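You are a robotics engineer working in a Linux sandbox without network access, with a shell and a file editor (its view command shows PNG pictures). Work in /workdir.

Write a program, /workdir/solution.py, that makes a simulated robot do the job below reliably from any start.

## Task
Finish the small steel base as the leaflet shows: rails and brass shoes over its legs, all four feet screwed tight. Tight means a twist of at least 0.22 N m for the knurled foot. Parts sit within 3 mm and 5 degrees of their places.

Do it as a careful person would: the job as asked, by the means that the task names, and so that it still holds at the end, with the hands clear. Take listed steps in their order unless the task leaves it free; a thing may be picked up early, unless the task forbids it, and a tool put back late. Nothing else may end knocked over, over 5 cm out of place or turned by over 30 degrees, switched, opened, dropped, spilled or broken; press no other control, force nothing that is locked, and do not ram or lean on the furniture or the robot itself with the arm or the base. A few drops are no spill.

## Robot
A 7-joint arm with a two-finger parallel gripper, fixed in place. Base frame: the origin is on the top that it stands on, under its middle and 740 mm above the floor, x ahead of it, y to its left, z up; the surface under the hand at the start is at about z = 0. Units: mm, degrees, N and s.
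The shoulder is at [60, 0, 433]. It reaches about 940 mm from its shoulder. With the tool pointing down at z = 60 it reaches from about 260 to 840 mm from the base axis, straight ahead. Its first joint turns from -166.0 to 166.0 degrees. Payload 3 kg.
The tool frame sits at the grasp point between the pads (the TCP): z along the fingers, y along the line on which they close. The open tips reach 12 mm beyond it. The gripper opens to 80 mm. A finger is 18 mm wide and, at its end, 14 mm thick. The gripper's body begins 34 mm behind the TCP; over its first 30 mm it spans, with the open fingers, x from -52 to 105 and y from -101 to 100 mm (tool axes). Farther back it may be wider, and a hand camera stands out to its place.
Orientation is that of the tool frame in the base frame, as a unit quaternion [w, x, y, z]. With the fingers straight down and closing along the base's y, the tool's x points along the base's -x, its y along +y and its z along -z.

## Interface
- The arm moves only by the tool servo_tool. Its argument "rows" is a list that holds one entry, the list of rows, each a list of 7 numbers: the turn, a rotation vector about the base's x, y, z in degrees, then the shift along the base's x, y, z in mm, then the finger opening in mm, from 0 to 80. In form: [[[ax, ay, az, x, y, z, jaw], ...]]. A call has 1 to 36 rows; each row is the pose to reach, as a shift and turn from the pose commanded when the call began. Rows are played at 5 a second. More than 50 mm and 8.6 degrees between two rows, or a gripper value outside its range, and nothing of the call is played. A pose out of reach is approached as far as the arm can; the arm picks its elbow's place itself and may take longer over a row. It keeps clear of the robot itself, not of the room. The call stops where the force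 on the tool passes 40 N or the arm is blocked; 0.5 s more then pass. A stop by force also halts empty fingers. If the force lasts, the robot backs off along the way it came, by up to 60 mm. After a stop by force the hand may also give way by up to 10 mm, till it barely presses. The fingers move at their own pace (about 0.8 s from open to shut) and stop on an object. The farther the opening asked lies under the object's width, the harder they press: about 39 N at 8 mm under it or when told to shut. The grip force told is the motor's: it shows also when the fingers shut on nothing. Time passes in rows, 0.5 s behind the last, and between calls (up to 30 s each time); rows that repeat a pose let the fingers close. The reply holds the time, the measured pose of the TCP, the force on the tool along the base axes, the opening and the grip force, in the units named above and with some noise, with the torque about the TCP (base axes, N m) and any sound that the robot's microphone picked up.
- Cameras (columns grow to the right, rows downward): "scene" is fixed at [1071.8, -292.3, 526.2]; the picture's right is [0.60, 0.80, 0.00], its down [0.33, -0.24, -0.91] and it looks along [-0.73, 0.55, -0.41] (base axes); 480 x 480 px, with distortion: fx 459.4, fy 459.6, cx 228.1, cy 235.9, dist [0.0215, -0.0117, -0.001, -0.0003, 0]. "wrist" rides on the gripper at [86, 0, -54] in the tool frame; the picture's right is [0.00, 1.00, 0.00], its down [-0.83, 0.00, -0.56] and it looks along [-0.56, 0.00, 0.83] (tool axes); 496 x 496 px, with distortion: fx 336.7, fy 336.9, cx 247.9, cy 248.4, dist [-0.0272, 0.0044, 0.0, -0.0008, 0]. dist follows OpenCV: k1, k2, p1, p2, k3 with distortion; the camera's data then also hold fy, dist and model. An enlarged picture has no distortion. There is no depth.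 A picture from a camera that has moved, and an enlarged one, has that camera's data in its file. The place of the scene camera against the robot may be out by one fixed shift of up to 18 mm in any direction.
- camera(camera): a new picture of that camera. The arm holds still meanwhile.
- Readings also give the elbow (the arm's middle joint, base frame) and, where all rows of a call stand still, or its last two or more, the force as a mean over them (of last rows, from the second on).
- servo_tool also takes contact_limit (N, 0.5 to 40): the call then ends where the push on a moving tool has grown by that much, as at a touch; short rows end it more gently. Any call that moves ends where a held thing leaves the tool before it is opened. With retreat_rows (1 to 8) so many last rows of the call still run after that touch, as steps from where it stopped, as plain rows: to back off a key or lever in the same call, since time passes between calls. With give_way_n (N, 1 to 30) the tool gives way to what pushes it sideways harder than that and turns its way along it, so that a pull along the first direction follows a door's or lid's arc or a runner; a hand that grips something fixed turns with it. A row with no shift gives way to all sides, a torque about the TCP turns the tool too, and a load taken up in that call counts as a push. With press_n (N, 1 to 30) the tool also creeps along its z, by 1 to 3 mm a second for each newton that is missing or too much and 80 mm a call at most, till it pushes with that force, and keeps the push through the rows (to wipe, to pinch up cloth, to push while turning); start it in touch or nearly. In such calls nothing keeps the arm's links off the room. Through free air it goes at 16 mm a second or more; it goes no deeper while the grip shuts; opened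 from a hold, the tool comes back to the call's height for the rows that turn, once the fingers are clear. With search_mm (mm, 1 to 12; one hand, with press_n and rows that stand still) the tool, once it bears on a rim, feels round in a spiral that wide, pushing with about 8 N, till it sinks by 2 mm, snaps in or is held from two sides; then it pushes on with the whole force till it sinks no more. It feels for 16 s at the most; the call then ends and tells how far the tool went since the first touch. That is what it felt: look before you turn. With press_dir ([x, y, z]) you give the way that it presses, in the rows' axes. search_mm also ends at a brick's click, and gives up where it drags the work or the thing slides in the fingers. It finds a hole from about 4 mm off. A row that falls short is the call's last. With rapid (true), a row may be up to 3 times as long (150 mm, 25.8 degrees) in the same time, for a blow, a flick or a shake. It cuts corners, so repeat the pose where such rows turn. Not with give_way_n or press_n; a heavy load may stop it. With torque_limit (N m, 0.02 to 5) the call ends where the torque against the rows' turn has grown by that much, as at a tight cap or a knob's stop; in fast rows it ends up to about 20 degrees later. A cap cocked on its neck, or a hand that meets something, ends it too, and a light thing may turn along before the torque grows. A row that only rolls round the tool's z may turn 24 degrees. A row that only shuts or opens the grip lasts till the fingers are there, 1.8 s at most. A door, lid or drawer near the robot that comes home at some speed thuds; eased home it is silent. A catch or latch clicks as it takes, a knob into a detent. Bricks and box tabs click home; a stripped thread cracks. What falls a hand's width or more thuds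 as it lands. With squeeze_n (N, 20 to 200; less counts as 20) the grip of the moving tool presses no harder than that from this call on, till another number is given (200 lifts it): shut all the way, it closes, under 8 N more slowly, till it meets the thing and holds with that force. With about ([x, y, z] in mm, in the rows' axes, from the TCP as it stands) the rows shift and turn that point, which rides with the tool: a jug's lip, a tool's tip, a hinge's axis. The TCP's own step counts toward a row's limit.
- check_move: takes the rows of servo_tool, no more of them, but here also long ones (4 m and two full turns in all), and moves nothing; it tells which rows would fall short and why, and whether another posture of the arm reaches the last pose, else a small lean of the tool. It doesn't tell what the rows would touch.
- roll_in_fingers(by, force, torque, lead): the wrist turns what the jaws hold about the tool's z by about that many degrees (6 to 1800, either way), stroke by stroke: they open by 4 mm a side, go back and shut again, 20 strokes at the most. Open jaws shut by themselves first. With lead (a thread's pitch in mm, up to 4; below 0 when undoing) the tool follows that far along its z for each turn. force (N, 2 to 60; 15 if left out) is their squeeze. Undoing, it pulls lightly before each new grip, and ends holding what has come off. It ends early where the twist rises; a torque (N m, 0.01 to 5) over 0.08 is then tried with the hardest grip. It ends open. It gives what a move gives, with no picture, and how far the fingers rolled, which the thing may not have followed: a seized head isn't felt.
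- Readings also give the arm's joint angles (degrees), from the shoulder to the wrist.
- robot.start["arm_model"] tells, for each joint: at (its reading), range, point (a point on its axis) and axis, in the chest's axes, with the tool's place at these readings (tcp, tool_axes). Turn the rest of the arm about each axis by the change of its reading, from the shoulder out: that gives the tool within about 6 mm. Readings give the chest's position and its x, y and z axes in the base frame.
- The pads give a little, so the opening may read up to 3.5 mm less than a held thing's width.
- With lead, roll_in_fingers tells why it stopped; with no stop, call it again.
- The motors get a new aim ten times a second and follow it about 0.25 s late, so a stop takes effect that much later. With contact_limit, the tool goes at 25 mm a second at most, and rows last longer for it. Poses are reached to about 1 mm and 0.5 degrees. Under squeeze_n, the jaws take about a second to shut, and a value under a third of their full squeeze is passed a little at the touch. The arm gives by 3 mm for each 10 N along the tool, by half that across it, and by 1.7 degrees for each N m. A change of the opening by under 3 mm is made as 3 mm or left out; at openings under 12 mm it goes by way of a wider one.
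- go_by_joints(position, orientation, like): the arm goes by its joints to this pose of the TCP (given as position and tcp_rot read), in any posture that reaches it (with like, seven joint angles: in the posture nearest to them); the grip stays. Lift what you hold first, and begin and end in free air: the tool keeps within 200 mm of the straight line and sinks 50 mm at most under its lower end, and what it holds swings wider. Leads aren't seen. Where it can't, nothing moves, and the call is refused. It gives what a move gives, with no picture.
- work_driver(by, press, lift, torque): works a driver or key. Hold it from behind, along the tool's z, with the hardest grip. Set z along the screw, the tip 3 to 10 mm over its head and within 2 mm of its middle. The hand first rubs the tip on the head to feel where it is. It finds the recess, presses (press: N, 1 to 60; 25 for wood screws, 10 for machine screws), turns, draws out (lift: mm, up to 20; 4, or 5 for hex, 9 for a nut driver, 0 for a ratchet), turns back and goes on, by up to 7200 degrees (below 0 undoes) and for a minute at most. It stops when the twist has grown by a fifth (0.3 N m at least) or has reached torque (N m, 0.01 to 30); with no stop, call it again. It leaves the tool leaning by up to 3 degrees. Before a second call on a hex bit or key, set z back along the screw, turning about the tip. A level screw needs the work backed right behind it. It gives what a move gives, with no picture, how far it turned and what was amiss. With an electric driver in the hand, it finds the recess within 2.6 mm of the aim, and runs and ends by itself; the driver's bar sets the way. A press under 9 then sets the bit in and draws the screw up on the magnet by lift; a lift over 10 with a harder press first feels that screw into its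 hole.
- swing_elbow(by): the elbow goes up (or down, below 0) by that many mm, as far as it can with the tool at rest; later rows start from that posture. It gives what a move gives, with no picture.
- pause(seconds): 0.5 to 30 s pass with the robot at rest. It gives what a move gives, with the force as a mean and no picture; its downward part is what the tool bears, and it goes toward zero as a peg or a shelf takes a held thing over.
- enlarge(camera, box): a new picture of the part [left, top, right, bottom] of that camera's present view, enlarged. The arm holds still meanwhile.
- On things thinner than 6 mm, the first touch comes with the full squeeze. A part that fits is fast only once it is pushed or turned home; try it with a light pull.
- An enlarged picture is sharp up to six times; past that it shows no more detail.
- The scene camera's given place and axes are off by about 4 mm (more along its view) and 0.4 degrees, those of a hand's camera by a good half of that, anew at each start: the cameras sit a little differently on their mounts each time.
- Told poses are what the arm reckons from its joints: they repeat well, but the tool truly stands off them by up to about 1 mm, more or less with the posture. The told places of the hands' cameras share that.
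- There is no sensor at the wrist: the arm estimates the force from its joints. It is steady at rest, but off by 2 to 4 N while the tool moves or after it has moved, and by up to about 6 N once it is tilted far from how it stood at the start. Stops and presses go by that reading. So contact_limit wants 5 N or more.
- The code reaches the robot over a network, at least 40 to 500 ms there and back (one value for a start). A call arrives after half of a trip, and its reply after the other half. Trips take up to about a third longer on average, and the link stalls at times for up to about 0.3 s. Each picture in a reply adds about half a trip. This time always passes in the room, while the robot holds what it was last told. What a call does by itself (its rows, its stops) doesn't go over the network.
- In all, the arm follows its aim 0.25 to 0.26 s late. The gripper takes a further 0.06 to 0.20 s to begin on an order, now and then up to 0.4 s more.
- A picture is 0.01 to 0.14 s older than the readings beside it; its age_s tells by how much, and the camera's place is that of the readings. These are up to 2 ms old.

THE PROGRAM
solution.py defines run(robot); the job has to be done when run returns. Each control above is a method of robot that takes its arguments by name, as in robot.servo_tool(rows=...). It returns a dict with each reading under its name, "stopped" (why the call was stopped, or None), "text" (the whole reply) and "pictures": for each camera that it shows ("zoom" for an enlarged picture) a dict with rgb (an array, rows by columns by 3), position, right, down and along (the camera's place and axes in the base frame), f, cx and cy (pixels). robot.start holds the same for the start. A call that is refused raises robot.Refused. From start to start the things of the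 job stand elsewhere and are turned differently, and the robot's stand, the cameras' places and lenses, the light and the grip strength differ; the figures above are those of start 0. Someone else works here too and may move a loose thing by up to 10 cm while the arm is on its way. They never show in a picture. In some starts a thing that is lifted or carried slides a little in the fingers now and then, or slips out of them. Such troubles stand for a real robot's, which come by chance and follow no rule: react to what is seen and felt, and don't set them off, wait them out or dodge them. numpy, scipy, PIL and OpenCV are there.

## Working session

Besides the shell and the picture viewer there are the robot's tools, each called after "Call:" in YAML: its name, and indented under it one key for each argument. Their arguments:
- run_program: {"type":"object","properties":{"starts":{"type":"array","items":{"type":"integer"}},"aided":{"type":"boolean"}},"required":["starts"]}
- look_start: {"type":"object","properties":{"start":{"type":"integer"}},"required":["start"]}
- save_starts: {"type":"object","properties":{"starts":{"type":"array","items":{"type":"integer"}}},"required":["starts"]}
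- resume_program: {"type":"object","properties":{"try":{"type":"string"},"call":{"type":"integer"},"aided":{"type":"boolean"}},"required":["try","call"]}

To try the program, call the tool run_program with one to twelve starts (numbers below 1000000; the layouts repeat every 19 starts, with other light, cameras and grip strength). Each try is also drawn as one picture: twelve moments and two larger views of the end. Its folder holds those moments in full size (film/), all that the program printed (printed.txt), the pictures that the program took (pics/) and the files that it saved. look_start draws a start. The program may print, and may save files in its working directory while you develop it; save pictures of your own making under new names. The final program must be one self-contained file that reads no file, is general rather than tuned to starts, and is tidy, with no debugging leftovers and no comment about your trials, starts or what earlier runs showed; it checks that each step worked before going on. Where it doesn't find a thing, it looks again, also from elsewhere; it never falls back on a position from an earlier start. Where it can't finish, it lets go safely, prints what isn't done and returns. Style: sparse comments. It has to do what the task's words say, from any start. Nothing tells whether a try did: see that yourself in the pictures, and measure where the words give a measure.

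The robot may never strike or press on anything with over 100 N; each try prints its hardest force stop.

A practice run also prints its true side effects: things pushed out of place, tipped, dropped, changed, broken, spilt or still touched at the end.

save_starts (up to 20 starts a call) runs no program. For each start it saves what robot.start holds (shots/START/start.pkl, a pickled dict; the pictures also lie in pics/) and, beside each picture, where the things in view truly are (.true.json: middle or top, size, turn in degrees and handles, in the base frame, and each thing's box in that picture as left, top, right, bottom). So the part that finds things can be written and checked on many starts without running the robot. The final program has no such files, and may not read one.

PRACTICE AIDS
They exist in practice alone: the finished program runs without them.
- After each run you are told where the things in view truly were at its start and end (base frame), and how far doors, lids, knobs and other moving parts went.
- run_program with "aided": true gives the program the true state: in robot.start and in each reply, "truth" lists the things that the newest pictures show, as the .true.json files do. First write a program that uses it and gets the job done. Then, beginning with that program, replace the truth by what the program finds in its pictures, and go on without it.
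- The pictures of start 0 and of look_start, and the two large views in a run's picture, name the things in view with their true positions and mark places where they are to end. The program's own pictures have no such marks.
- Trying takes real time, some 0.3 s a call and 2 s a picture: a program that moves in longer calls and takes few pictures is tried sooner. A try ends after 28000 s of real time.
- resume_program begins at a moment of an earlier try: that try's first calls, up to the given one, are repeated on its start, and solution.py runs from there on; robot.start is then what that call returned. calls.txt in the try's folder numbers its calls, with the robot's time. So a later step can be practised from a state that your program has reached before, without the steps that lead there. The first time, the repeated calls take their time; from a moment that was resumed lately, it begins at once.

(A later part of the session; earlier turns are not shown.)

```bash
cd /workdir/dev; cat p5_job.py
```

```text
# ---------------------------------------------------------------- the job

ENTRY = {LONG: 60.0, SHORT: 46.0, SHOE: 32.0, FOOT: 15.0}  # height over its slot at which a part meets the leg
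THREAD, STROKE, SQUEEZE = 6.0, 150.0, 26.0  # at this squeeze the pads slip on a foot only once it is tight


class Job:
    def __init__(self, robot):
        self.robot, self.arm = robot, Arm(robot)
        self.eyes = Eyes(self.arm)
        self.room = Room(self.eyes)
        self.planner = Planner(self.arm, self.room)
        self.held, self.grip, self.tight = None, None, set()
        self.early = 7  # moves left for clearing the base's surroundings before the first rail
        scene = View(robot.start["pictures"]["scene"])
        self.bench, self.front = scene.ground(100) * [1, 1, 0], scene.eye

    def go(self, pose, jaw=None, rest=4, then=()):
        """Through free air to a pose, in a posture from which the arm can go on along then."""
        arm, held = self.arm, self.held and Part(self.held.kind, self.grip.inv()).skin(14)
        route = self.planner.route(pose, then, max(arm.opening, jaw or 0), self.room.solids(self.held), held)
        if route is None:
            raise Trouble("no free way for the hand was found")
        path, swing, onward = route
        if swing:
            arm.play(path, jaw)
            arm.swing(*swing)
            path = onward
        arm.play(path + [pose] * rest, jaw)
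        if rest > 2:
            arm.trim()

    def overlook(self, point):
        v = self.arm.polar(Pose(point))
        point = self.arm.unpolar(np.r_[np.clip(v[0], 340, 680), np.clip(v[1], -115, 115), 0, 0, 0, 0, 0]).p
        self.go(self.eyes.post(point, bearing(point - self.arm.shoulder) + 180, 34, 780, 0), jaw=80)

    def survey(self, *kinds):
        """Looks over the table from one place after another till all parts of these kinds are known."""
        spots = [(0, -130), (-250, -90), (250, -90), (0, -340), (0, 30), (-330, -330), (330, -330)]
        for n, (x, y) in enumerate(spots):
            self.overlook(self.room.base([x, y, 0]))
            self.room.scan(0.6 if n else 1.0)
            if not any(self.room.missing(kind) > 0 for kind in kinds):
                return

    def fix_base(self, pairs):
        """Takes the base's pose from points in its frame and where they were seen."""
        own, seen = (np.array(p) for p in zip(*pairs))
        R, a, b = self.room.base.R, own - own.mean(0), seen - seen.mean(0)
        if len(own) > 1:
            R = rz(np.degrees(np.arctan2(np.cross(a, b)[:, 2].sum(), (a * b)[:, :2].sum())))
        if np.abs(R.apply(a) - b)[:, :2].max() > 4:
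            return False
        self.room.base = Pose(seen.mean(0) - R.apply(own.mean(0)), R)
        return True

    def find_base(self):
        room, before = self.room, self.room.base
        kind, z = BASE, 22
        rails = [SLOTS[k][i] for k, i in room.filled if k is LONG]
        if rails:
            edges = join(*((slot(LONG.edges[0]), LONG.edges[1]) for slot in rails))
            kind, z = Kind("base", BASE.size, edges, yaws=before.yaw + np.arange(-45, 46, 3), least=0.3, apart=40), 94
        centre = self.bench if before is None else before.p
        for shift in ((0, 0), (-110, 0), (0, 150), (0, -150), (140, 0)):
            self.overlook(centre + rz(bearing(centre)).apply([*shift, 0]))
            view = self.eyes.wide()
            for pose in Plan(view, view.ground(z), 520, 2.0, STAND + view.fingers).peaks(kind)[:2]:
                backward = pose.axis(1) @ (self.front - pose.p) > 0 if before is None else pose.axis(0) @ before.axis(0) < 0
                room.base = Pose([*pose.p[:2], LEG_TOP], pose.R * rz(180 * backward))
                if room.fit_rails(self.eyes.zoom(room.base(LEGS - 40 * UP), 40)) if rails else self.fit_rings(view):
                    return
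                room.base = before
        raise Trouble("the base wasn't found")

    def fit_rings(self, view):
        legs = [leg for leg in LEGS if not hidden(view.eye, self.room.base(leg)[None], view.fingers, 4)[0]]
        pairs = [(leg, self.eyes.spot(RING, self.room.base(leg), 14)) for leg in legs]
        pairs = [(leg, found[0]) for leg, found in pairs if found]
        return len(pairs) >= 3 and self.fix_base(pairs)

    def sight(self, kind, point, R, twice=True):
        """Measures a round thing with the hand turned by R: from two sides, so that errors of the camera's place cancel."""
        solids, camera = self.room.solids(self.held), self.eyes.expected(spin(R))
        held = self.held and Part(self.held.kind, self.grip.inv())
        rim, skin, options = point + circle(kind.size[0] / 2 + 4, z=1.5, n=8)[0], held and held.skin(14), []
        for u, v in itertools.product((0, -0.3, 0.3, -0.55, 0.55), (-0.55, -0.35, -0.15, 0.05)):
            ray = camera.axes @ [u, v, 1] / norm([u, v, 1])
            for distance in (130, 160, 195, 240) if slant(-ray) < 56 else ():
                pose = Pose(point - ray * distance - camera.eye, R)
                near = fingers(self.arm.opening, pose) + (Part(held.kind, pose * held.pose).solids() if held else [])
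                if (self.arm.spare(pose) > 5 and not hidden(pose.p + camera.eye, rim, near, 2).any()
                        and not hidden(pose.p + camera.eye, rim + UP * 2, solids, 0).any()
                        and self.planner.clearance([pose], self.arm.opening, solids, skin) > 15):
                    options.append((distance / 8 + slant(-ray) / 3 + 10 * abs(u), ray, pose))
                    break
        lines = []
        while options and len(lines) < 1 + twice:
            option = min(options, key=lambda o: o[0] + sum(2 * max(28 - np.degrees(norm(o[1] - r)), 0) for _, r in lines))
            options = [o for o in options if norm(o[1] - option[1]) > 0.25]
            self.go(option[2])
            found = self.eyes.spot(kind, point, 8) or (None if lines else self.eyes.spot(kind, point, 30))
            if found:
                point = found[0]
                lines.append((found[1].eye, (point - found[1].eye) / norm(point - found[1].eye)))
        if not lines:
            raise Missing(f"the {kind.name} wasn't seen")
        across = [np.eye(3) - np.outer(ray, ray) for _, ray in lines]
        return np.linalg.solve(sum(across) + 0.001 * np.eye(3), sum(a @ eye for a, (eye, _) in zip(across, lines)) + 0.001 * point)

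    def check_grip(self):
        """Looks at how the part lies in the fingers now."""
        part, arm = self.held, self.arm
        if arm.opening < 20:
            raise Trouble(f"the {part.kind.name} isn't in the fingers")
        kind, held = part.kind, self.grip.inv()
        view = self.eyes.wide() if kind in RAILS else self.eyes.zoom((arm.at * held)([0, 0, -17]), 36)
        slack = (3, 3, 3, 3, 3, 0) if kind is FOOT else (3, 1.5, 3, 1.5, 3, 1)
        fits = [fit(view, kind.outline, arm.at * held, slack, (2.5, 1.2, 0.7, 0.45))]
        for pitch in (0, -5, 5, -11, 11, -19, 19, -30, 30, -42, 42):
            if best_of(fits)[0] > (0.86 if pitch in (0, -5, 5) else 0.7):
                break
            pose = arm.at * spin(ry(pitch)) * held
            if kind in RAILS:
                pose = fit(view, kind.outline, pose, (0, *slack[1:]), (5, 2.5, 1))[1]
            slid = [pose + (pose.axis(0) if kind in RAILS else view.axes[:, 1]) * s for s in np.arange(-14, 14.1, 1.0)]
            slid.sort(key=lambda p: -support(view, kind.outline, p, give=0.7).mean())
            fits += [fit(view, kind.outline, p, slack, (2, 1.2, 0.7, 0.45)) for p in slid[:3]]
        share, pose = best_of(fits)
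        note('grip', round(fits[0][0], 2), round(share, 2), len(fits), (arm.at.inv() * pose).p - held.p, round(slant((arm.at * held).R.inv().apply(pose.axis(2))), 1))  # DBG
        if share < kind.sure - 0.02:
            raise Trouble(f"the {kind.name} wasn't made out in the fingers")
        part.pose, self.grip = pose, pose.inv() * arm.at

    def take(self, grasp):
        """Shuts the fingers on a part. Gives the tool's pose, or None where the grasp has to be planned anew."""
        arm, room, planner, part = self.arm, self.room, self.planner, grasp.part
        note('PICK', part.kind.name, part.middle.round(0), round(part.lean), 'grip', grasp.grip.p.round(0), 'tilt', round(slant(-(part.pose * grasp.grip).axis(2))), 'jaw', grasp.jaw, 'lifts', len(grasp.lifts))  # DBG
        planned = part.pose * grasp.grip
        way = planner.approach(planned)
        onward = straight(*way, *(m * planned for m in grasp.lifts))
        self.go(way[0], jaw=grasp.jaw, then=onward)
        if not arm.can_follow(onward):
            planner.refused.append(planned)
            return None
        view = self.eyes.wide()
        for other in room.loose:
            skin = other.skin(12)
            if other is not part and gap(planned(finger_skin(grasp.jaw)), other.solids()) < 12 and view.shows(skin).mean() > 0.3:
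                room.locate(other, view)
        if not room.locate(part, view):
            room.loose.remove(part)
            again = part.kind not in RAILS and room.identify(part.kind, part.pose)
            if not again:
                raise Trouble(f"the {part.kind.name} isn't where it was")
            room.loose.append(again)
            return None
        holds = planner.pinches(part) if grasp.width == PINCH else planner.holds(part)
        pose = min((hold[1] for hold in holds), key=lambda p: norm(p.p - planned.p) + angle(p.R, planned.R))
        way = planner.approach(pose)
        if planner.clearance(way[1:], grasp.jaw, room.solids(part)) < 3.8:
            note('no room')  # DBG
            return None
        if arm.feel(*way[1:], limit=7) and norm(arm.at.p - pose.p) > 2.5 and arm.feel(pose, limit=6):
            if norm(arm.at.p - pose.p) > 3:
                planner.refused.append(planned)
                arm.move(way[1], way[0], mm=15)
                raise Trouble(f"the fingers met something on the way to the {part.kind.name}")
        arm.grip(0, squeeze_n=200)
        note('shut', arm.opening)  # DBG
        if not min(part.kind.size[1], grasp.width) - 6 < arm.opening < grasp.width + 2.5:
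            arm.grip(grasp.jaw)
            arm.move(way[1], way[0], mm=15)
            raise Trouble(f"the fingers missed the {part.kind.name}")
        return pose

    def pick(self, grasp):
        part, pose = grasp.part, self.take(grasp)
        if pose:
            self.held, self.grip = part, part.pose.inv() * self.arm.at
            self.arm.move(*(m * pose for m in grasp.lifts), mm=18, deg=4, rest=2)
            if grasp.width < part.kind.size[1] + 1:
                self.check_grip()
        return bool(pose)

    def tow(self, part):
        """Slides a rail to a better place. Tells whether there was a way to try."""
        arm, grasp = self.arm, self.planner.tow(part)
        pose = grasp and self.take(grasp)
        if pose:
            arm.move(*(m * pose for m in grasp.lifts), mm=8, deg=2, rest=1)
            part.pose = grasp.lifts[-1] * part.pose + UP * -2.5
            arm.grip(grasp.jaw)
            arm.move(*self.planner.approach(arm.goal)[1::-1], mm=15)
            self.survey(part.kind)
        return bool(grasp)

    def let_go(self):
        self.arm.grip(round(self.arm.opening + 12))
        self.held = None
        self.arm.move(self.arm.goal + UP * 85, mm=18, rest=3)

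    def set_down(self, lean, **wishes):
        part = self.held
        pose = self.planner.berth(part, self.grip, lean, **wishes) or self.planner.berth(part, self.grip, lean, handy=False)
        if pose is None:
            raise Trouble(f"there is no room to put the {part.kind.name} down")
        note('SET DOWN', lean, pose.p.round(0))  # DBG
        self.go(pose + UP * 60, rest=2, then=straight(pose + UP * 60, pose))
        self.arm.move(pose + UP * 18, mm=15)
        self.arm.feel(pose + UP * -2, limit=5)
        if self.arm.at.p[2] > pose.p[2] + 8:
            self.arm.feel(pose + UP * -2, limit=6)
        part.pose = self.arm.at * self.grip.inv()
        if lean == TIPPING:
            part.pose = part.kind.lying(part.middle, bearing(part.pose.axis(2)), *part.kind.rests[1])
        self.let_go()

    def sink(self, seat, enough):
        """Lowers the held part towards this pose, and circles a little where it catches. Tells whether it got near enough."""
        arm, goal = self.arm, seat * self.grip
        for attempt in range(5):
            arm.feel(goal, limit=6 if attempt < 3 else 9)
            height = arm.at.p[2] - goal.p[2]
            note('sink', round(height, 1), (arm.at.p - goal.p)[:2])  # DBG
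            if height < enough:
                return True
            if attempt in (1, 3):
                centre = goal + UP * (height - 1.5)
                arm.play([centre + rz(1200 * s).apply([2.8 * np.sin(np.pi * s), 0, 0]) for s in np.linspace(0, 1, 34)],
                         may_stop=True)
        return False

    def aim(self, kind, grip, afresh):
        """Chooses the slot for a part held so, and measures the base there. Gives the slot's number and the part's pose."""
        room, found = self.room, self.planner.seat(kind, grip, kind.size[1] + 10)
        if not found:
            raise Trouble(f"the {kind.name} can't be fitted as it lies in the fingers")
        i, turn = found[1]
        slot = SLOTS[kind][i] * spin(rz(turn))
        R = (room.base * slot * grip).R
        if kind in RAILS:
            marks = [(RING, slot([s * (kind.size[0] / 2 - 28), 0, 0]) * [1, 1, 0]) for s in np.array([1, -1]) * np.sign(grip.axis(0)[0])]
        else:
            marks = [(BORE, SLOTS[SHOE][k].p) if (SHOE, k) in room.filled else (RING, LEGS[k])
                     for k in (i, *(k for k in (3 - i, i ^ 1, i ^ 2) if (FOOT, k) not in room.filled))]
        (mark, own), pairs = marks[0], []
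        pairs.append((own, self.sight(mark, room.base(own), R)))
        shift = pairs[0][1] - room.base(own)
        if len(marks) > 1 and (afresh or norm(shift[:2]) > 3.5):
            pairs.append((marks[1][1], self.sight(marks[1][0], room.base(marks[1][1]) + shift, R, False)))
        note('SLOT', i, turn, [(seen - room.base(own)).round(1) for own, seen in pairs])  # DBG
        if not self.fix_base(pairs):
            raise Trouble("the legs aren't where they were")
        self.fix_base(pairs[:1])
        return i, room.base * slot

    def install(self):
        part, kind, arm, room = self.held, self.held.kind, self.arm, self.room
        for attempt in range(3):
            i, seat = self.aim(kind, self.grip, kind in RAILS and attempt > 0)
            over = (seat + UP * (ENTRY[kind] + 22)) * self.grip
            self.go(over, then=straight(over, seat * self.grip))
            self.check_grip()
            if kind is FOOT:
                seat = Pose(seat.p, Rot.align_vectors([UP], [part.pose.axis(2)])[0] * part.pose.R)
            arm.move((seat + UP * (ENTRY[kind] + 5)) * self.grip, mm=5, deg=1.5, rest=2)
            note('over', (seat.inv() * arm.at * self.grip.inv()).p, round(wrap((arm.at * self.grip.inv()).yaw - seat.yaw), 2))  # DBG
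            home = self.sink(seat + UP * (THREAD - 1), 2.5) if kind is FOOT else self.sink(seat + UP * 0.5, 4.5)
            if home and kind not in RAILS:
                self.check_grip()
                note('entered', round(part.pose.p[2] - seat.p[2], 1), round(part.lean, 1))  # DBG
                home = part.pose.p[2] - seat.p[2] < 5.5 + THREAD * (kind is FOOT) and part.lean < 12
            if home:
                self.let_go()
                room.loose.remove(part)
                if kind is FOOT:
                    room.filled.add((kind, i))
                elif not self.seated(kind, i):
                    raise Trouble(f"the {kind.name} wasn't seen in its place")
                return
            arm.move(arm.goal + UP * (seat.p[2] + ENTRY[kind] + 25 - (arm.at * self.grip.inv()).p[2]), mm=5, rest=2)
            self.check_grip()
        raise Trouble(f"the {kind.name} didn't go onto its leg")

    def seated(self, kind, i):
        """Looks whether a part sits in this slot, and notes it."""
        there = self.foot_height(i) is not None if kind is FOOT else self.room.holds(kind, i)
        if there:
            self.room.filled.add((kind, i))
        return there

    def hand_over(self, kind, i, roll):
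        return tool(bearing(self.room.slot(kind, i).p - self.arm.shoulder) + roll)

    def foot_height(self, i):
        """Measures how far over its slot a foot stands, and the base by it. None where there is no foot."""
        slot = self.room.slot(FOOT, i)
        try:
            top = self.sight(HEAD, slot.p + UP * THREAD / 2, self.hand_over(FOOT, i, 45))
        except Missing:
            return None
        height = top[2] - slot.p[2]
        note('foot', i, top - slot.p)  # DBG
        self.fix_base([(SLOTS[FOOT][i].p + UP * height, top)])
        return height

    def screw(self, i):
        """Turns a foot that stands in its leg till it is down and tight."""
        arm, room, firm = self.arm, self.room, False
        for _ in range(5):
            height = self.foot_height(i)
            if height is None:
                room.filled.discard((FOOT, i))
                raise Trouble("the foot wasn't seen in its leg")
            if firm and height < 2.5:
                self.tight.add(i)
                return
            grasp = Pose(room.slot(FOOT, i).p + UP * max(height - 9.5, -3.5), self.hand_over(FOOT, i, 45))
            ends = [Pose(grasp.p - UP * s * 0.26, rz(-s * STROKE / 2) * grasp.R) for s in (-1, 1)]
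            self.go(grasp + UP * 35, jaw=50, then=straight(grasp + UP * 35, grasp, *ends))
            if arm.feel(grasp, limit=7) and arm.at.p[2] > grasp.p[2] + 3 and arm.feel(grasp, limit=7):
                raise Trouble("the fingers met something on the way to the foot")
            if firm:
                self.strokes(*ends[::-1], 4)
            firm = self.strokes(*ends, 18)
            arm.grip(50)
            arm.move(arm.goal + UP * 45, mm=15)
        raise Trouble("a foot didn't get tight")

    def strokes(self, start, end, most):
        """Turns the foot stroke by stroke. Tells whether it resisted through three in a row."""
        arm, free, resisted = self.arm, [], []
        for _ in range(most):
            arm.play([arm.goal] * 2 + [blend(arm.goal, start, t / 7) for t in range(1, 8)], jaw=48)
            free.append(arm.twist)
            arm.grip(0, squeeze_n=SQUEEZE)
            if not 30 < arm.opening < 40:
                raise Trouble("the fingers missed the foot")
            twists = []
            for k in range(0, 10, 2):
                arm.play([blend(start, end, (k + t) / 10) for t in (1, 2)])
                twists.append(arm.twist)
            resisted.append(np.mean(twists))
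            note('stroke', round(free[-1], 2), np.array(twists), arm.opening, (arm.at.p - arm.goal.p))  # DBG
            if len(free) >= 4 and min(resisted[-3:]) - np.mean(free) > 0.14 and end.p[2] < start.p[2]:
                return True
        return False

    def shift(self, part, lean=None, **wishes):
        """Puts a part elsewhere, by default lying as it does now. Tells whether there was a way to try."""
        lean = part.rest if lean is None else lean
        found = self.planner.grasp(part, False, suits=lambda grip: self.planner.berth(part, grip, lean, **wishes))
        if found and self.pick(found[1]):
            self.set_down(lean, **wishes)
            self.survey(part.kind)
        return bool(found)

    def make_way(self, parts, **wishes):
        """Moves one of the parts to where it is easier to take, or else what is in its way."""
        parts = sorted(parts, key=lambda p: norm(p.middle - self.arm.shoulder))
        for part in parts:
            if part.rest == 180 and (self.shift(part, TIPPING, **wishes) or self.shift(part, handy=False, away_from=part)):
                return
            if part.rest < 180 and self.shift(part, **wishes):
                return
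        if any(self.tow(part) for part in parts if part.kind in RAILS):
            return
        for part in parts:
            for other in self.planner.blockers(part):
                if self.shift(other, away_from=part, handy=False) or (other.kind in RAILS and self.tow(other)):
                    return
        self.planner.refused.clear()
        raise Trouble(f"no way was found to take the {parts[0].kind.name}")

    def advance(self, kind):
        """One step towards having all parts of the kind in place."""
        if self.room.missing(kind) > 0:
            self.survey(kind)
        if not self.room.parts(kind):
            raise Trouble(f"no loose {kind.name} was found")
        shut_in = self.early and not self.room.filled and next(filter(self.planner.shut_in, self.room.loose), None)
        self.early = self.early - 1 if shut_in else 0
        if shut_in:
            return self.make_way([shut_in], away_from=Part(BASE, self.room.base))
        grasps = [g for g in map(self.planner.grasp, self.room.parts(kind)) if g]
        if not grasps:
            return self.make_way(self.room.parts(kind))
        grasp = min(grasps, key=lambda g: g[0])[1]
        if kind in RAILS:
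            self.aim(kind, grasp.grip, True)
        if self.pick(grasp):
            self.install()

    def empty_hand(self):
        """Puts down what is still held, and raises the hand clear."""
        arm = self.arm
        arm.play([arm.goal] * 2, may_stop=True)
        if self.held and arm.opening < 20:
            self.room.loose.remove(self.held)
            self.held = None
        if not self.held and not arm.jaw:
            arm.grip(round(arm.opening + 12))
        arm.move(arm.goal + UP * np.clip(250 - arm.goal.p[2], 0, 80 if arm.spare(arm.goal + UP * 80) > 0 else 25), mm=8, may_stop=True)
        if self.held:
            self.held.pose = arm.at * self.grip.inv()
            held = self.grip.inv()
            leans = [tilt for tilt, _ in self.held.kind.rests]
            self.set_down(min(leans, key=lambda lean: abs(lean - slant(tool(0).apply(held.axis(2))))), handy=False)

    def recover(self, kind):
        """After trouble: empties the hand and takes stock of the base, its slots and the loose parts."""
        self.empty_hand()
        self.find_base()
        self.survey()
        if self.room.missing(kind) > 0:
            for i in self.room.open_slots(kind):
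                self.go(Pose(self.room.slot(kind, i).p + UP * (170 if kind in RAILS else 70), self.hand_over(kind, i, 0)), jaw=80)
                self.seated(kind, i)

    def work(self):
        room = self.room
        self.find_base()
        room.fixed += [Solid(*ranges, room.base * pose) for *ranges, pose in BEHIND]
        rings = room.base(LEGS)
        self.eyes.calibrate(min(rings, key=lambda r: abs(norm((r - self.arm.shoulder)[:2]) - 500)), self.go)
        self.find_base()
        self.survey(*SLOTS)
        note('FOUND', [(p.kind.name[:5], *p.middle.round().astype(int).tolist(), round(p.lean)) for p in room.loose])  # DBG
        for kind in SLOTS:
            troubled = False
            for _ in range(30):
                standing = [i for k, i in room.filled if k is FOOT and i not in self.tight]
                if not standing and not room.open_slots(kind):
                    break
                try:
                    if troubled:
                        self.recover(kind)
                    troubled = False
                    if standing:
                        self.screw(standing[0])
                    elif room.open_slots(kind):
                        self.advance(kind)
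                except (Trouble, self.robot.Refused) as trouble:
                    print(f"{trouble}; looking again")
                    troubled = True
            if room.open_slots(kind):
                return

    def finish(self):
        try:
            self.empty_hand()
            self.go(self.arm.above(self.arm.goal, height=380), jaw=80, rest=1)
        except (Trouble, self.robot.Refused) as trouble:
            print(f"while clearing the hand: {trouble}")
        left = [f"{len(self.room.open_slots(kind))} x {kind.name} not fitted" for kind in SLOTS if self.room.open_slots(kind)]
        left += [f"{4 - len(self.tight)} x foot not screwed tight"] * (len(self.tight) < 4)
        print("Not done: " + ", ".join(left) if left else "The base is finished.")


def run(robot):
    job = Job(robot)
    try:
        job.work()
    except (Trouble, robot.Refused) as trouble:
        print(trouble)
    finally:
        job.finish()
```

```bash
cd /workdir/dev; cat dbg.py mk.sh ed.py sm.sh nt.sh ml.py off.py; ls /workdir /workdir/tries 2>/dev/null | head -80
```

```text
import pickle as _pk, time as _time
np.set_printoptions(suppress=True,linewidth=250,precision=2)
_LOG=[];_CALLS=[];_NOTES=[]
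def note(*a): _NOTES.append(f"{SPY.n} t={SPY.last['t']:.0f} c={_time.process_time():.0f} "+' '.join(map(str,a)))
_print=print
class _Abort(BaseException): pass
_MAXT=5
def print(*a):
    note('PRINT',*a); _print(*a)
    if sum('looking again' in n for n in _NOTES)==_MAXT and 'looking again' in str(a): Job.finish=lambda s:None; raise _Abort
class _Spy:
    def __init__(s,r): s.r=r; s.start=r.start; s.Refused=r.Refused; s.n=0; s.last=r.start; s.truth={}
    def __getattr__(s,name):
        f=getattr(s.r,name)
        def g(**kw):
            rep=f(**kw); s.n+=1
            if 'position' in rep: s.last=rep
            for p in rep.get('pictures',{}).values():
                _LOG.append(dict(p,rgb=cv2.imencode('.jpg',p['rgb'],[1,97])[1],n=s.n,tag='wide' if name=='camera' else 'zoom',truth=rep.get('truth'),tcp=s.last['position'],quat=s.last['tcp_rot'],opening=s.last['opening']))
            if rep.get('stopped') and 'as much as was asked' not in rep['stopped'] and name=='servo_tool': note('STOPPED',rep['stopped'])
            if any(k.startswith(('sound','heard')) for k in rep): note('SOUND',[(k,v) for k,v in rep.items() if k.startswith(('sound','heard'))])
            _CALLS.append(f"{s.n} {name} { {k:v for k,v in kw.items() if k!='rows'} } rows={len(kw['rows'][0]) if 'rows' in kw else ''} | "+' ; '.join(l for l in rep['text'].split('\n') if not l.startswith(('chest','elbow','joints allow'))))
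            return rep
        return g
_run=run
def run(robot):
    global SPY
    SPY=_Spy(robot); t0=_time.time()
    try: _run(SPY)
    except _Abort: pass
    finally:
        note('real',round(_time.time()-t0))
        _pk.dump(_LOG,open('log.pkl','wb')); open('spy.txt','w').write('\n'.join(_CALLS)); open('notes.txt','w').write('\n'.join(_NOTES)+'\n')
#!/bin/bash
cd /workdir/dev; cat "$@" dbg.py > ../solution.py; python3 -m py_compile ../solution.py
def sub(f,a,b,n=1):
    s=open('/workdir/dev/'+f).read(); assert s.count(a)>=1,(f,a); open('/workdir/dev/'+f,'w').write(s.replace(a,b) if n==0 else s.replace(a,b,n))
def cut(f,a,b,new):
    s=open('/workdir/dev/'+f).read(); i=s.index(a); j=s.index(b,i) if b else len(s); open('/workdir/dev/'+f,'w').write(s[:i]+new+s[j:])
#!/bin/bash
# sm.sh RUN [pattern]
for d in $(ls -d /workdir/runs/$1_start* | sort -t t -k3 -n); do echo "== $(basename $d) $(tail -1 $d/notes.txt) picks=$(grep -c PICK $d/notes.txt)"; grep -E "${2:-PRINT|STOPPED|SOUND|DRAG|refused}" $d/notes.txt | cut -c1-${3:-150} | sed 's/ c=[0-9]*//'; done
#!/bin/bash
# nt.sh RUN_startN a b : notes between call numbers
awk -v a=$2 -v b=$3 '$1>=a && $1<=b' /workdir/runs/$1/notes.txt | sed 's/ c=[0-9]*//; s/array(//g' | grep -v " stroke " | cut -c1-${4:-150}
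# ml.py cols size RUN_startN:n ... pictures from several logs
from lg import *
ims=[]; cache={}
for a in sys.argv[3:]:
    r,n=a.split(':'); L=cache.get(r) or cache.setdefault(r,log(r.replace('_','_start')))
    for k in n.split(','): k=min(L,key=lambda j:abs(j-int(k))); ims.append(label(L[k]['rgb'],r[4:]+':'+str(k)))
tile(ims,int(sys.argv[1]),int(sys.argv[2]))
# offline planner test on true layouts
from ds import *
import maps,sys,time
g=lib('p0_head.py','p1_vision.py','p2_arm.py','p3_room.py','p4_plan.py','p5_job.py'); g['note']=lambda *a:None; globals().update(g)
np.set_printoptions(suppress=True,linewidth=200,precision=0)
class R:
    def __init__(s,n): s.start=pickle.load(open(f'/workdir/shots/{n}/start.pkl','rb'))
def world(s):
    job=Job(R(s)); room=job.room; b=BASES[s]; room.base=Pose([b[0],b[1],140],rz(b[2])); room.fixed+=[Solid(*r,room.base*p) for *r,p in BEHIND]; room.rack=room.base*Pose([215,-165,-121])
    ij=np.stack(np.meshgrid(np.arange(361),np.arange(361)),-1)*5+room.CORNER; q=room.base.inv()(np.c_[ij.reshape(-1,2),np.zeros(361*361)]).reshape(361,361,3)
    room.table=(q[...,1]>-420)&(q[...,1]<300)&(np.abs(q[...,0])<650)&~((q[...,1]>153)&(q[...,0]<-90))
    for t in maps.truth(s):
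        K={'long':LONG,'shor':SHORT,'bras':SHOE,'knur':FOOT}.get(t['name'][:4])
        if K:
            tilt=t['tilt']; P=Pose(np.array(t['centre'])-UP*.4*(K is FOOT),rz(t['yaw'])*ry(tilt))*Pose([0,0,K.size[2]/2])
            p=Part(K,P)
            if all(norm(p.middle-o.middle)>10 for o in room.loose): room.loose.append(p)
    if s==18: room.loose+=[Part(SHOE,Pose([177,188,34.6],rz(25))),Part(FOOT,Pose([175,90,35]))]
    return job
def dry(job):
    room=job.room; pl=job.planner; out=[]
    def pick(G):
        job.held,job.grip=G.part,G.grip; K=G.part.kind
        out.append(f"{K.name[:2]}/t{slant(-(G.part.pose*G.grip).axis(2)):.0f}{'j%d'%(G.jaw-G.width) if G.jaw-G.width<13 else ''}{'L' if len(G.lifts)>2 else ''}"); return True
    def install():
        K=job.held.kind; c,(i,_)=pl.seat(K,job.grip,K.size[1]+10); room.filled.add((K,i)); room.loose.remove(job.held); job.held=None
        if c>8: out.append(f'seat{c:.0f}')
    def set_down(lean,**w):
        p=job.held; m=p.middle; T=pl.berth(p,job.grip,lean,**w); p.pose=T*job.grip.inv(); job.held=None
        if lean==TIPPING: p.pose=p.kind.lying(p.middle,bearing(p.pose.axis(2)),*p.kind.rests[1])
        out.append(f"MOVE{lean} {m[:2]}>{p.middle[:2]}")
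    def tow(p):
        G=pl.tow(p)
        if G: pose=p.pose*G.grip; m,y=p.middle,p.pose.yaw; p.pose=G.lifts[-1]*p.pose+UP*-2.5; out.append(f"TOW t{slant(-pose.axis(2)):.0f} sp{job.arm.spare(pose):.0f} {(p.middle-m)[:2]} {wrap(p.pose.yaw-y):.0f}")
        return bool(G)
    job.pick,job.set_down,job.tow,job.install,job.survey,job.aim=pick,set_down,tow,install,lambda *k:None,lambda *k:None
    for K in SLOTS:
        for n in range(14):
            if not(room.parts(K) and room.open_slots(K)): break
            t0=time.time()
            try: job.advance(K)
            except Trouble as e: out.append(f"FAIL {e} {[p.middle for p in room.parts(K)]}"); break
            finally:
                if time.time()-t0>15: out.append(f"[{time.time()-t0:.0f}s]")
        else: out.append('LOOP')
    return ' '.join(out).replace('. ',' ').replace('.]',']')
if __name__=='__main__':
    for s in map(int,sys.argv[1:]): print(s,dry(world(s)),flush=True)
/workdir:
__pycache__
dev
pics
runs
shots
solution.py
start0
```

```bash
cd /workdir/dev; cat lg.py ds.py v9.py | head -80; grep -h "locate foot" ../runs/021_start*/notes.txt | awk '{print $6}' | sort -n | tr '\n' ' '; echo; grep -h "locate brass" ../runs/021_start*/notes.txt | awk '{print $7}' | sort -n | tr '\n' ' '; echo; ./sm.sh 021 "PRINT" 130
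```

```text
from ds import *
import cv2,sys
def log(run):
    L=pickle.load(open(glob.glob(f'/workdir/runs/{run}')[0]+'/log.pkl','rb'))
    for p in L: p['rgb']=cv2.imdecode(p['rgb'],1)
    return {p['n']:p for p in L}
def tile(ims,cols=3,size=496,out='/workdir/dev/a.png'):
    ims=[cv2.resize(np.ascontiguousarray(i[...,::-1]),(size,size),interpolation=cv2.INTER_AREA) for i in ims]
    while len(ims)%cols: ims.append(ims[0]*0)
    cv2.imwrite(out,np.vstack([np.hstack(ims[i:i+cols]) for i in range(0,len(ims),cols)]))
def label(im,t):
    im=np.ascontiguousarray(im).copy(); cv2.putText(im,str(t),(4,18),0,0.6,(255,0,0),2); return im
if __name__=='__main__':
    L=log(sys.argv[1]); tile([label(L[int(n)]['rgb'],n) for n in sys.argv[4:]],int(sys.argv[2]),int(sys.argv[3]))
import pickle,glob,numpy as np
BASES={0:(300,375,0),1:(548.5,17.7,-135),2:(300,375,0),3:(300,375,0),4:(500,25,180),5:(500,-175,180),6:(618.7,88.4,-135),7:(548,159.1,-135),8:(548,88.4,-135),9:(400,375,0),10:(548,159.1,-135),11:(400,375,0),12:(548,159.1,-135),13:(500,-175,180),14:(548,159.1,-135),15:(400,375,0),16:(300.5,-406.6,135),17:(618.7,88.4,-135),18:(548,159.1,-135)}
def load(pat):
    for d in sorted(glob.glob('/workdir/runs/'+pat),key=lambda d:int(d.split('start')[1])):
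        s=int(d.split('start')[1]); L=pickle.load(open(d+'/log.pkl','rb'))
        T={}
        for p in L:
            for t in p.get('truth') or []: T[(t['name'],tuple(t['centre']))]=t
        yield s,L,list(T.values())
def lib(*parts):
    g={}
    for p in parts: exec(compile(open('/workdir/dev/'+p).read(),p,'exec'),g)
    return g
from v1 import *
import re,sys
def mount(run): return [float(x) for x in re.findall(r'-?\d+\.\d*',[l for l in open(f'/workdir/runs/{run}/notes.txt') if 'calib' in l][0].split('[')[1])]
def base_of(L,n):
    for k in sorted(L,key=lambda k:abs(k-n)):
        T=[t for t in L[k]['truth'] or [] if 'base' in t['name']]
        if T: return T[0]
if __name__=='__main__':
    run='017_start29'; L=log(run); M=mount(run); ims=[]
    for n,i in ((265,3),(291,2),(310,2)):
        view=view_of(L[n],M); t=base_of(L,n); print(t['centre'],t['yaw'],[ (t['name'],t['centre'],t['yaw'],t['tilt']) for t in L[n]['truth'] if 'shoe' in t['name']])
        base=Pose([546.7,165.4,140],rz(-134)); slot=base*SLOTS[SHOE][i]
        share,pose=fit(view,SHOE.outline,slot,(1,1,3,.3,.3,1.5),(2.5,1.2,.6),[],.6)
        print(share,pose.p-slot.p,support(view,SHOE.outline,pose,[],.6))
        ims.append(draw(view,SHOE,pose))
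    tile(ims,3,496)
0.46 0.53 0.56 0.72 0.72 0.82 0.83 0.85 0.86 0.87 0.89 0.89 0.92 0.92 0.94 0.97 0.97 0.98 0.99 0.99 0.99 0.99 0.99 0.99 0.99 0.99 0.99 0.99 0.99 0.99 0.99 0.99 0.99 0.99 0.99 0.99 0.99 0.99 0.99 0.99 0.99 0.99 0.99 0.99 0.99 0.99 0.99 0.99 
0.07 0.51 0.58 0.66 0.66 0.67 0.77 0.77 0.78 0.8 0.8 0.81 0.82 0.83 0.83 0.83 0.83 0.84 0.84 0.84 0.85 0.85 0.86 0.88 0.88 0.88 0.88 0.88 0.89 0.9 0.9 0.9 0.9 0.91 0.91 0.92 0.92 0.92 0.94 0.94 0.95 0.95 0.96 0.96 0.96 0.97 0.97 0.97 0.97 0.97 0.97 0.98 0.98 0.98 0.99 0.99 0.99 0.99 0.99 0.99 0.99 0.99 
== 021_start38 893 t=1613 c=76 real 2020 picks=15
196 t=430 PRINT the fingers missed the short maple rail; looking again
593 t=1143 PRINT the arm was stopped: stopped in row 2: the held thing left the tool; looking again
893 t=1613 PRINT The base is finished.
== 021_start39 68 t=85 c=19 real 127 picks=0
65 t=74 PRINT no free way for the hand was found
68 t=85 PRINT Not done: 2 x long walnut rail not fitted, 2 x short maple rail not fitted, 4 x brass shoe not fitted, 4 x foot
== 021_start41 797 t=1560 c=148 real 1946 picks=14
99 t=223 PRINT the fingers missed the long walnut rail; looking again
797 t=1560 PRINT The base is finished.
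== 021_start42 833 t=1538 c=61 real 1849 picks=16
833 t=1538 PRINT The base is finished.
== 021_start44 820 t=1436 c=58 real 1644 picks=15
677 t=1204 PRINT the foot wasn't made out in the fingers; looking again
820 t=1436 PRINT The base is finished.
== 021_start45 675 t=1330 c=87 real 1377 picks=17
60 t=96 PRINT the brass shoe isn't where it was; looking again
215 t=454 PRINT the short maple rail didn't go onto its leg; looking again
643 t=1262 PRINT the foot isn't where it was; looking again
659 t=1296 PRINT the foot isn't where it was; looking again
675 t=1330 PRINT the foot isn't where it was; looking again
== 021_start46 346 t=802 c=71 real 822 picks=12
338 t=784 PRINT the brass shoe didn't go onto its leg; looking again
340 t=790 PRINT there is no room to put the brass shoe down; looking again
342 t=794 PRINT there is no room to put the brass shoe down; looking again
344 t=798 PRINT there is no room to put the brass shoe down; looking again
346 t=802 PRINT there is no room to put the brass shoe down; looking again
== 021_start47 822 t=1409 c=79 real 1515 picks=19
101 t=162 PRINT the arm was stopped: stopped in row 6: the held thing left the tool; looking again
373 t=719 PRINT the fingers missed the foot; looking again
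774 t=1307 PRINT the shoe's bore wasn't seen; looking again
798 t=1358 PRINT the shoe's bore wasn't seen; looking again
822 t=1409 PRINT the shoe's bore wasn't seen; looking again
== 021_start51 773 t=1270 c=87 real 1358 picks=16
448 t=775 PRINT the foot wasn't made out in the fingers; looking again
607 t=1024 PRINT the foot wasn't made out in the fingers; looking again
749 t=1233 PRINT no way was found to take the foot; looking again
761 t=1253 PRINT no way was found to take the foot; looking again
773 t=1270 PRINT no way was found to take the foot; looking again
== 021_start52 888 t=1511 c=77 real 1786 picks=18
258 t=500 PRINT the arm was stopped: stopped in row 7: the held thing left the tool; looking again
594 t=1055 PRINT the foot wasn't made out in the fingers; looking again
888 t=1511 PRINT The base is finished.
== 021_start54 285 t=596 c=130 real 547 picks=8
215 t=416 PRINT the arm was stopped: stopped in row 10: the held thing left the tool; looking again
255 t=496 PRINT no way was found to take the brass shoe; looking again
267 t=537 PRINT no way was found to take the brass shoe; looking again
276 t=567 PRINT no way was found to take the brass shoe; looking again
285 t=596 PRINT no way was found to take the brass shoe; looking again
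== 021_start56 809 t=1361 c=65 real 1628 picks=16
670 t=1144 PRINT the fingers met something on the way to the foot; looking again
809 t=1361 PRINT The base is finished.
```

```bash
cd /workdir/dev; ./nt.sh 021_start45 630 680 170; echo; ./nt.sh 021_start45 52 62 170; python3 ml.py 4 380 021_45:642,643,58,59 021_44:677 021_51:448,607 021_52:594
```

```text
635 t=1250 spot foot's head 0.98 [ 0.6 -0.8 -2.6]
637 t=1252 spot foot's head 0.9 [ 0.1 -0.5  0.7]
637 t=1252 foot 2 [ 0.7  -0.79  0.46]
637 t=1252 PICK foot [233. 118.  31.] 3 grip [-0. -0. -4.] tilt 15 jaw 50 lifts 2
642 t=1262 locate foot 0.56 [-4.2 -1.7  0.4]
643 t=1262 identify foot [0.52 0.24 0.19 0.25 0.27] [229. 116.  31.] 2
643 t=1262 PRINT the foot isn't where it was; looking again
650 t=1276 fit_rails 0.93 [546.19 155.4  140.  ] -135.1
653 t=1280 identify foot [0.87 0.38 0.34 0.21 0.37] [234. 117.  31.] 3
653 t=1280 PICK foot [234. 117.  31.] 3 grip [-0. -0. -4.] tilt 15 jaw 50 lifts 2
658 t=1296 locate foot 0.53 [-4.3 -1.9  0.3]
659 t=1296 identify foot [0.54 0.29 0.23 0.23 0.24] [230. 117.  30.] 2
659 t=1296 PRINT the foot isn't where it was; looking again
666 t=1310 fit_rails 0.91 [546.47 155.25 140.  ] -135.1
669 t=1314 identify foot [0.92 0.27 0.37 0.19 0.39] [233. 117.  31.] 5
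669 t=1314 PICK foot [233. 117.  31.] 5 grip [-0. -0. -4.] tilt 15 jaw 50 lifts 2
674 t=1330 locate foot 0.46 [-4.3 -1.8  0.4]
675 t=1330 identify foot [0.54 0.23 0.2  0.21 0.23] [229. 116.  31.] 2
675 t=1330 PRINT the foot isn't where it was; looking again
675 t=1330 real 1377

52 t=70 identify foot [0.99 0.22 0.31 0.15 0.53] [335. 367.  27.] 2
53 t=70 identify foot [0.92 0.4  0.36 0.12 0.38] [232. 117.  27.] 1
54 t=70 identify foot [0.91 0.31 0.26 0.29 0.85] [354.  77.  27.] 9
54 t=70 FOUND [('long ', 676, 321, 6, 0), ('long ', 723, 495, 5, 0), ('short', 319, -68, 7, 0), ('short', 468, -61, 6, 0), ('brass', 490, 295, 17, 0), ('brass', 407, 293,
54 t=70 PICK brass shoe [443. 248.  17.] 0 grip [ 0.  0. -8.] tilt 15 jaw 44 lifts 2
59 t=96 locate brass shoe 0.9 [-0.5  0.7 -0.8]
59 t=96 locate brass shoe 0.07 [1.3 1.4 0.1]
60 t=96 identify brass shoe [ 0.04 -0.04 -0.01 -0.03 -0.02] [437. 260.  17.] 0
60 t=96 PRINT the brass shoe isn't where it was; looking again
```

View /workdir/dev/a.png

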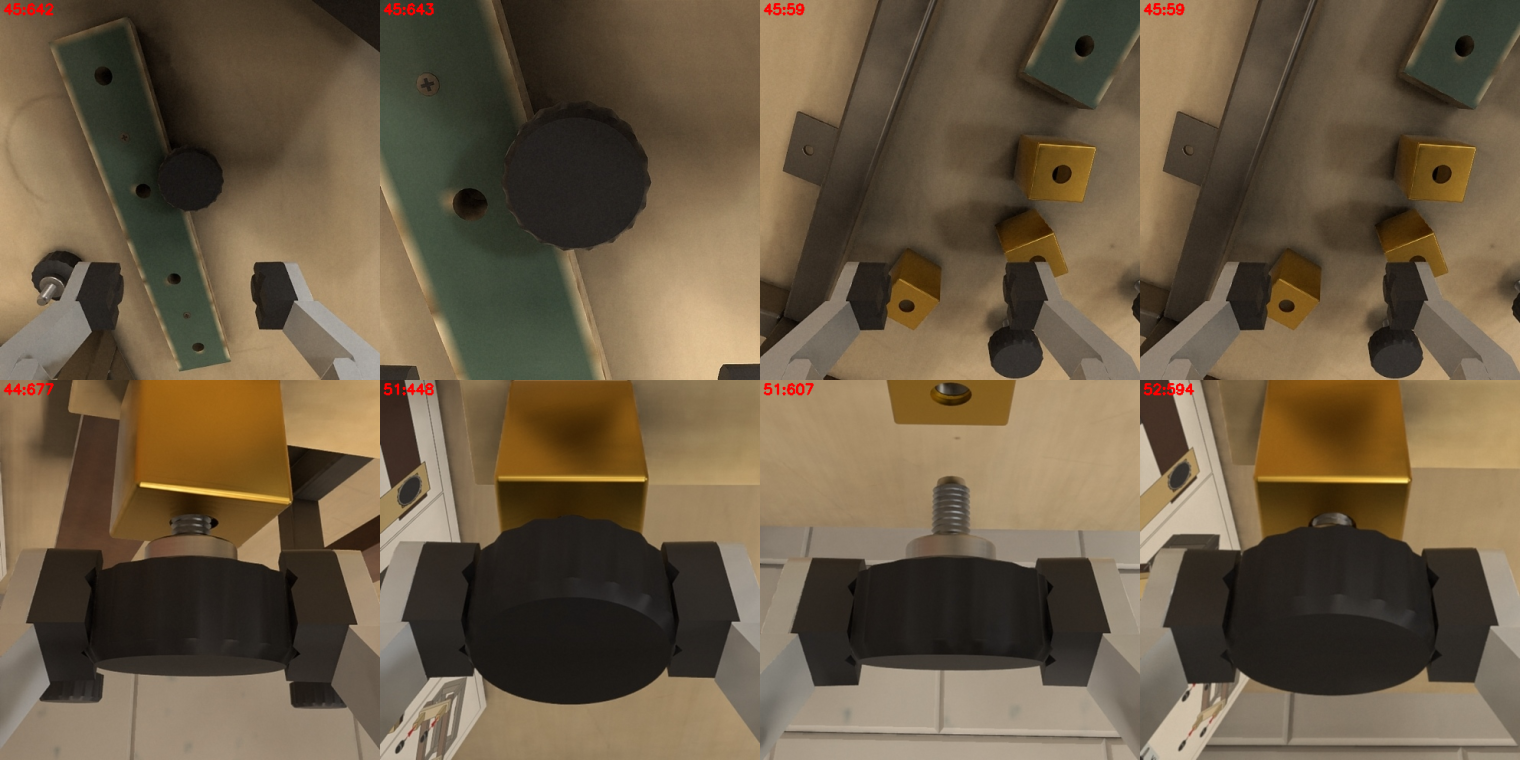

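```bash
cd /workdir/dev; ./nt.sh 021_start51 420 773 135 | grep -E "PICK|grip|SLOT|sink|over|entered|SET|PRINT" | head -60; echo; ./nt.sh 021_start47 740 776 135 | grep -E "PICK|grip|SLOT|sink|over|entered|SET|PRINT"; grep -h "PICK" ../runs/021_start*/notes.txt | grep -v rail | sed 's/.*PICK //; s/\[[^]]*\]//g' | awk '{$1=$1};1' | sed 's/jaw.*//' | sort | uniq -c | sort -k2,2 -k1,1nr | head -50
```

```text
432 t=744 PICK foot [350. 144.  27.] 4 grip [-0.  0. -5.] tilt 0 jaw 50 lifts 2
439 t=758 grip 0.83 0.83 10 [ 0.62 -0.46  0.05] 2.0
443 t=769 SLOT 1 120 [[-0.4, -0.2,  0.3])]
445 t=770 grip 0.86 0.86 1 [-0.11  0.    0.09] 0.1
446 t=773 over [ 0.11  0.44 20.24] 0.01
447 t=775 sink 0.1 [ 0.32 -0.27]
448 t=775 grip 0.57 0.59 34 [-0.04  0.03 -0.01] 0.3
448 t=775 PRINT the foot wasn't made out in the fingers; looking again
450 t=781 SET DOWN 0 [ 773. -153.   30.]
466 t=805 PICK foot [ 773. -153.   27.] 1 grip [ 0. -0. -5.] tilt 0 jaw 50 lifts 2
475 t=826 grip 0.94 0.94 1 [-0.27 -0.32 -0.25] 0.6
479 t=832 SLOT 1 180 [[ 0.5, -0.7, -1.2])]
481 t=833 grip 0.89 0.89 1 [ 0.05 -0.06 -0.01] 0.3
482 t=836 over [ 0.16 -0.48 20.44] 0.0
483 t=838 sink 0.5 [ 0.06 -0.49]
484 t=838 grip 0.6 0.6 34 [ 0.09 -0.01 -0.  ] 0.3
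484 t=838 entered 6.0 0.2
591 t=987 PICK foot [189.  81.  27.] 1 grip [-0.  0. -5.] tilt 24 jaw 50 lifts 2
600 t=1009 grip 0.79 0.81 10 [ 3.2  -0.19 -0.54] 0.7
605 t=1022 SLOT 2 0 [[ 1.4, -0.2, -0.2])]
607 t=1024 grip 0.49 0.54 34 [-1.98  0.11  1.86] 0.8
607 t=1024 PRINT the foot wasn't made out in the fingers; looking again
609 t=1030 SET DOWN 0 [727. -18.  31.]
624 t=1053 PICK foot [724. -18.  26.] 1 grip [ 0. -0. -5.] tilt 0 jaw 50 lifts 2
633 t=1073 grip 0.82 0.83 10 [-0.01  0.2   0.04] 1.1
637 t=1078 SLOT 2 0 [[ 0.2, -0.8, -0.3])]
639 t=1080 grip 0.93 0.93 1 [-0.07  0.07  0.02] 0.2
640 t=1082 over [-0.21 -0.15 19.83] -0.02
641 t=1084 sink -0.3 [-0.09  0.23]
642 t=1084 grip 0.62 0.62 34 [ 0.12  0.   -0.09] 0.0
642 t=1084 entered 5.0 0.1
749 t=1233 PRINT no way was found to take the foot; looking again
761 t=1253 PRINT no way was found to take the foot; looking again
773 t=1270 PRINT no way was found to take the foot; looking again

765 t=1288 PICK foot [684.  37.  18.] 96 grip [ 0. -0. -8.] tilt 42 jaw 50 lifts 2
774 t=1307 grip 0.73 0.8 10 [-0.07  0.73 -0.73] 2.3
774 t=1307 PRINT the shoe's bore wasn't seen; looking again
776 t=1312 SET DOWN 96 [684.  35.  19.]
     27 brass shoe 0 grip tilt 0 
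      7 brass shoe 0 grip tilt 33 
      6 brass shoe 0 grip tilt 15 
      6 brass shoe 0 grip tilt 7 
      3 brass shoe 0 grip tilt 56 
      2 brass shoe 0 grip tilt 24 
      2 brass shoe 0 grip tilt 42 
      2 brass shoe 1 grip tilt 0 
     15 foot 2 grip tilt 0 
      7 foot 3 grip tilt 0 
      3 foot 1 grip tilt 0 
      3 foot 96 grip tilt 42 
      2 foot 1 grip tilt 24 
      2 foot 1 grip tilt 7 
      2 foot 3 grip tilt 15 
      2 foot 4 grip tilt 0 
      1 foot 0 grip tilt 0 
      1 foot 0 grip tilt 42 
      1 foot 1 grip tilt 42 
      1 foot 2 grip tilt 24 
      1 foot 2 grip tilt 7 
      1 foot 3 grip tilt 42 
      1 foot 4 grip tilt 42 
      1 foot 5 grip tilt 0 
      1 foot 5 grip tilt 15 
      1 foot 6 grip tilt 7 
```

```bash
cd /workdir/dev; cat sk.py; python3 sk.py 021 | cut -c1-260 | head -50
```

```text
# sinks per insertion attempt
import glob,sys,re
for d in sorted(glob.glob(f'/workdir/runs/{sys.argv[1]}*'),key=lambda d:int(d.split('start')[1])):
    out=[];k=''
    for l in open(d+'/notes.txt'):
        w=l.split()
        if len(w)<4: continue
        if w[3]=='PICK': k=w[4][:2]+'/t'+re.search(r'tilt (\d+)',l)[1]+('/x'+re.search(r'grip \[ *(-?\d+)',l)[1] if w[4][:2] in('lo','sh') else '')
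        if w[3]=='grip': sh=w[5]
        if w[3]=='over': out.append([k,sh,w[0]])
        if w[3]=='sink': out[-1].append(w[4])
    print(d[-7:],len(out),'; '.join(f"{o[0]} s{o[1]} n{o[2]} "+' '.join(o[3:]) for o in out if len(o)>4))
start38 13 lo/t10/x69 s0.94 n99 57.0 0.2; sh/t10/x-12 s0.83 n231 25.5 -0.1; br/t0 s0.98 n252 30.6 29.6 0.5; br/t0 s0.96 n297 29.5 29.1 0.4; br/t7 s0.98 n321 30.0 30.0 28.4 10.4 7.6; br/t7 s0.96 n337 31.3 31.1 28.9 6.1 2.1; fo/t0 s0.91 n364 6.8 5.5 1.7
start39 0 
start41 12 fo/t0 s0.97 n441 5.2 0.2
start42 12 sh/t10/x-12 s0.82 n173 42.4 1.2; sh/t10/x-12 s0.8 n222 42.8 0.2
start44 13 br/t7 s0.97 n277 29.2 -0.1; fo/t0 s0.93 n299 5.9 1.3
start45 13 sh/t10/x12 s0.84 n170 44.9 44.9 44.6 44.6 44.5; sh/t10/x12 s0.8 n188 44.9 44.9 44.5 44.4 44.3; sh/t10/x12 s0.77 n206 45.5 45.5 45.3 45.1 45.0; sh/t10/x-12 s0.91 n256 44.0 -0.7
start46 10 br/t56 s0.76 n297 31.4 31.3 30.5 29.7 11.9; br/t56 s0.73 n313 32.1 32.1 31.4 31.5 31.8; br/t56 s0.74 n329 32.8 32.8 32.0 32.4 32.4
start47 11 sh/t10/x6 s0.96 n219 43.3 0.4; br/t0 s0.96 n286 28.7 0.3; br/t0 s0.97 n308 29.2 29.1 0.6; br/t0 s0.97 n330 28.9 28.8 -0.0; br/t15 s0.99 n356 29.3 29.2 0.0; fo/t0 s0.97 n400 5.4 5.3 1.2; fo/t0 s0.97 n528 6.2 5.9 0.5
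start51 12 fo/t0 s0.97 n322 5.1 0.2
start52 13 sh/t10/x0 s0.84 n200 39.3 1.2; br/t24 s0.94 n285 29.2 0.2; br/t0 s0.98 n324 30.0 -0.1; fo/t0 s0.97 n462 6.3 6.0 0.8; fo/t7 s0.85 n591 5.4 1.2; fo/t42 s0.77 n755 3.4 3.4 0.2
start54 6 lo/t10/x-57 s0.87 n80 46.5 46.4 32.9 32.9 32.5; sh/t10/x0 s0.93 n200 20.7 0.4
start56 12 br/t56 s0.97 n282 26.8 26.6 0.6; fo/t0 s0.97 n306 5.9 0.9; fo/t42 s0.86 n696 4.2 0.7
```

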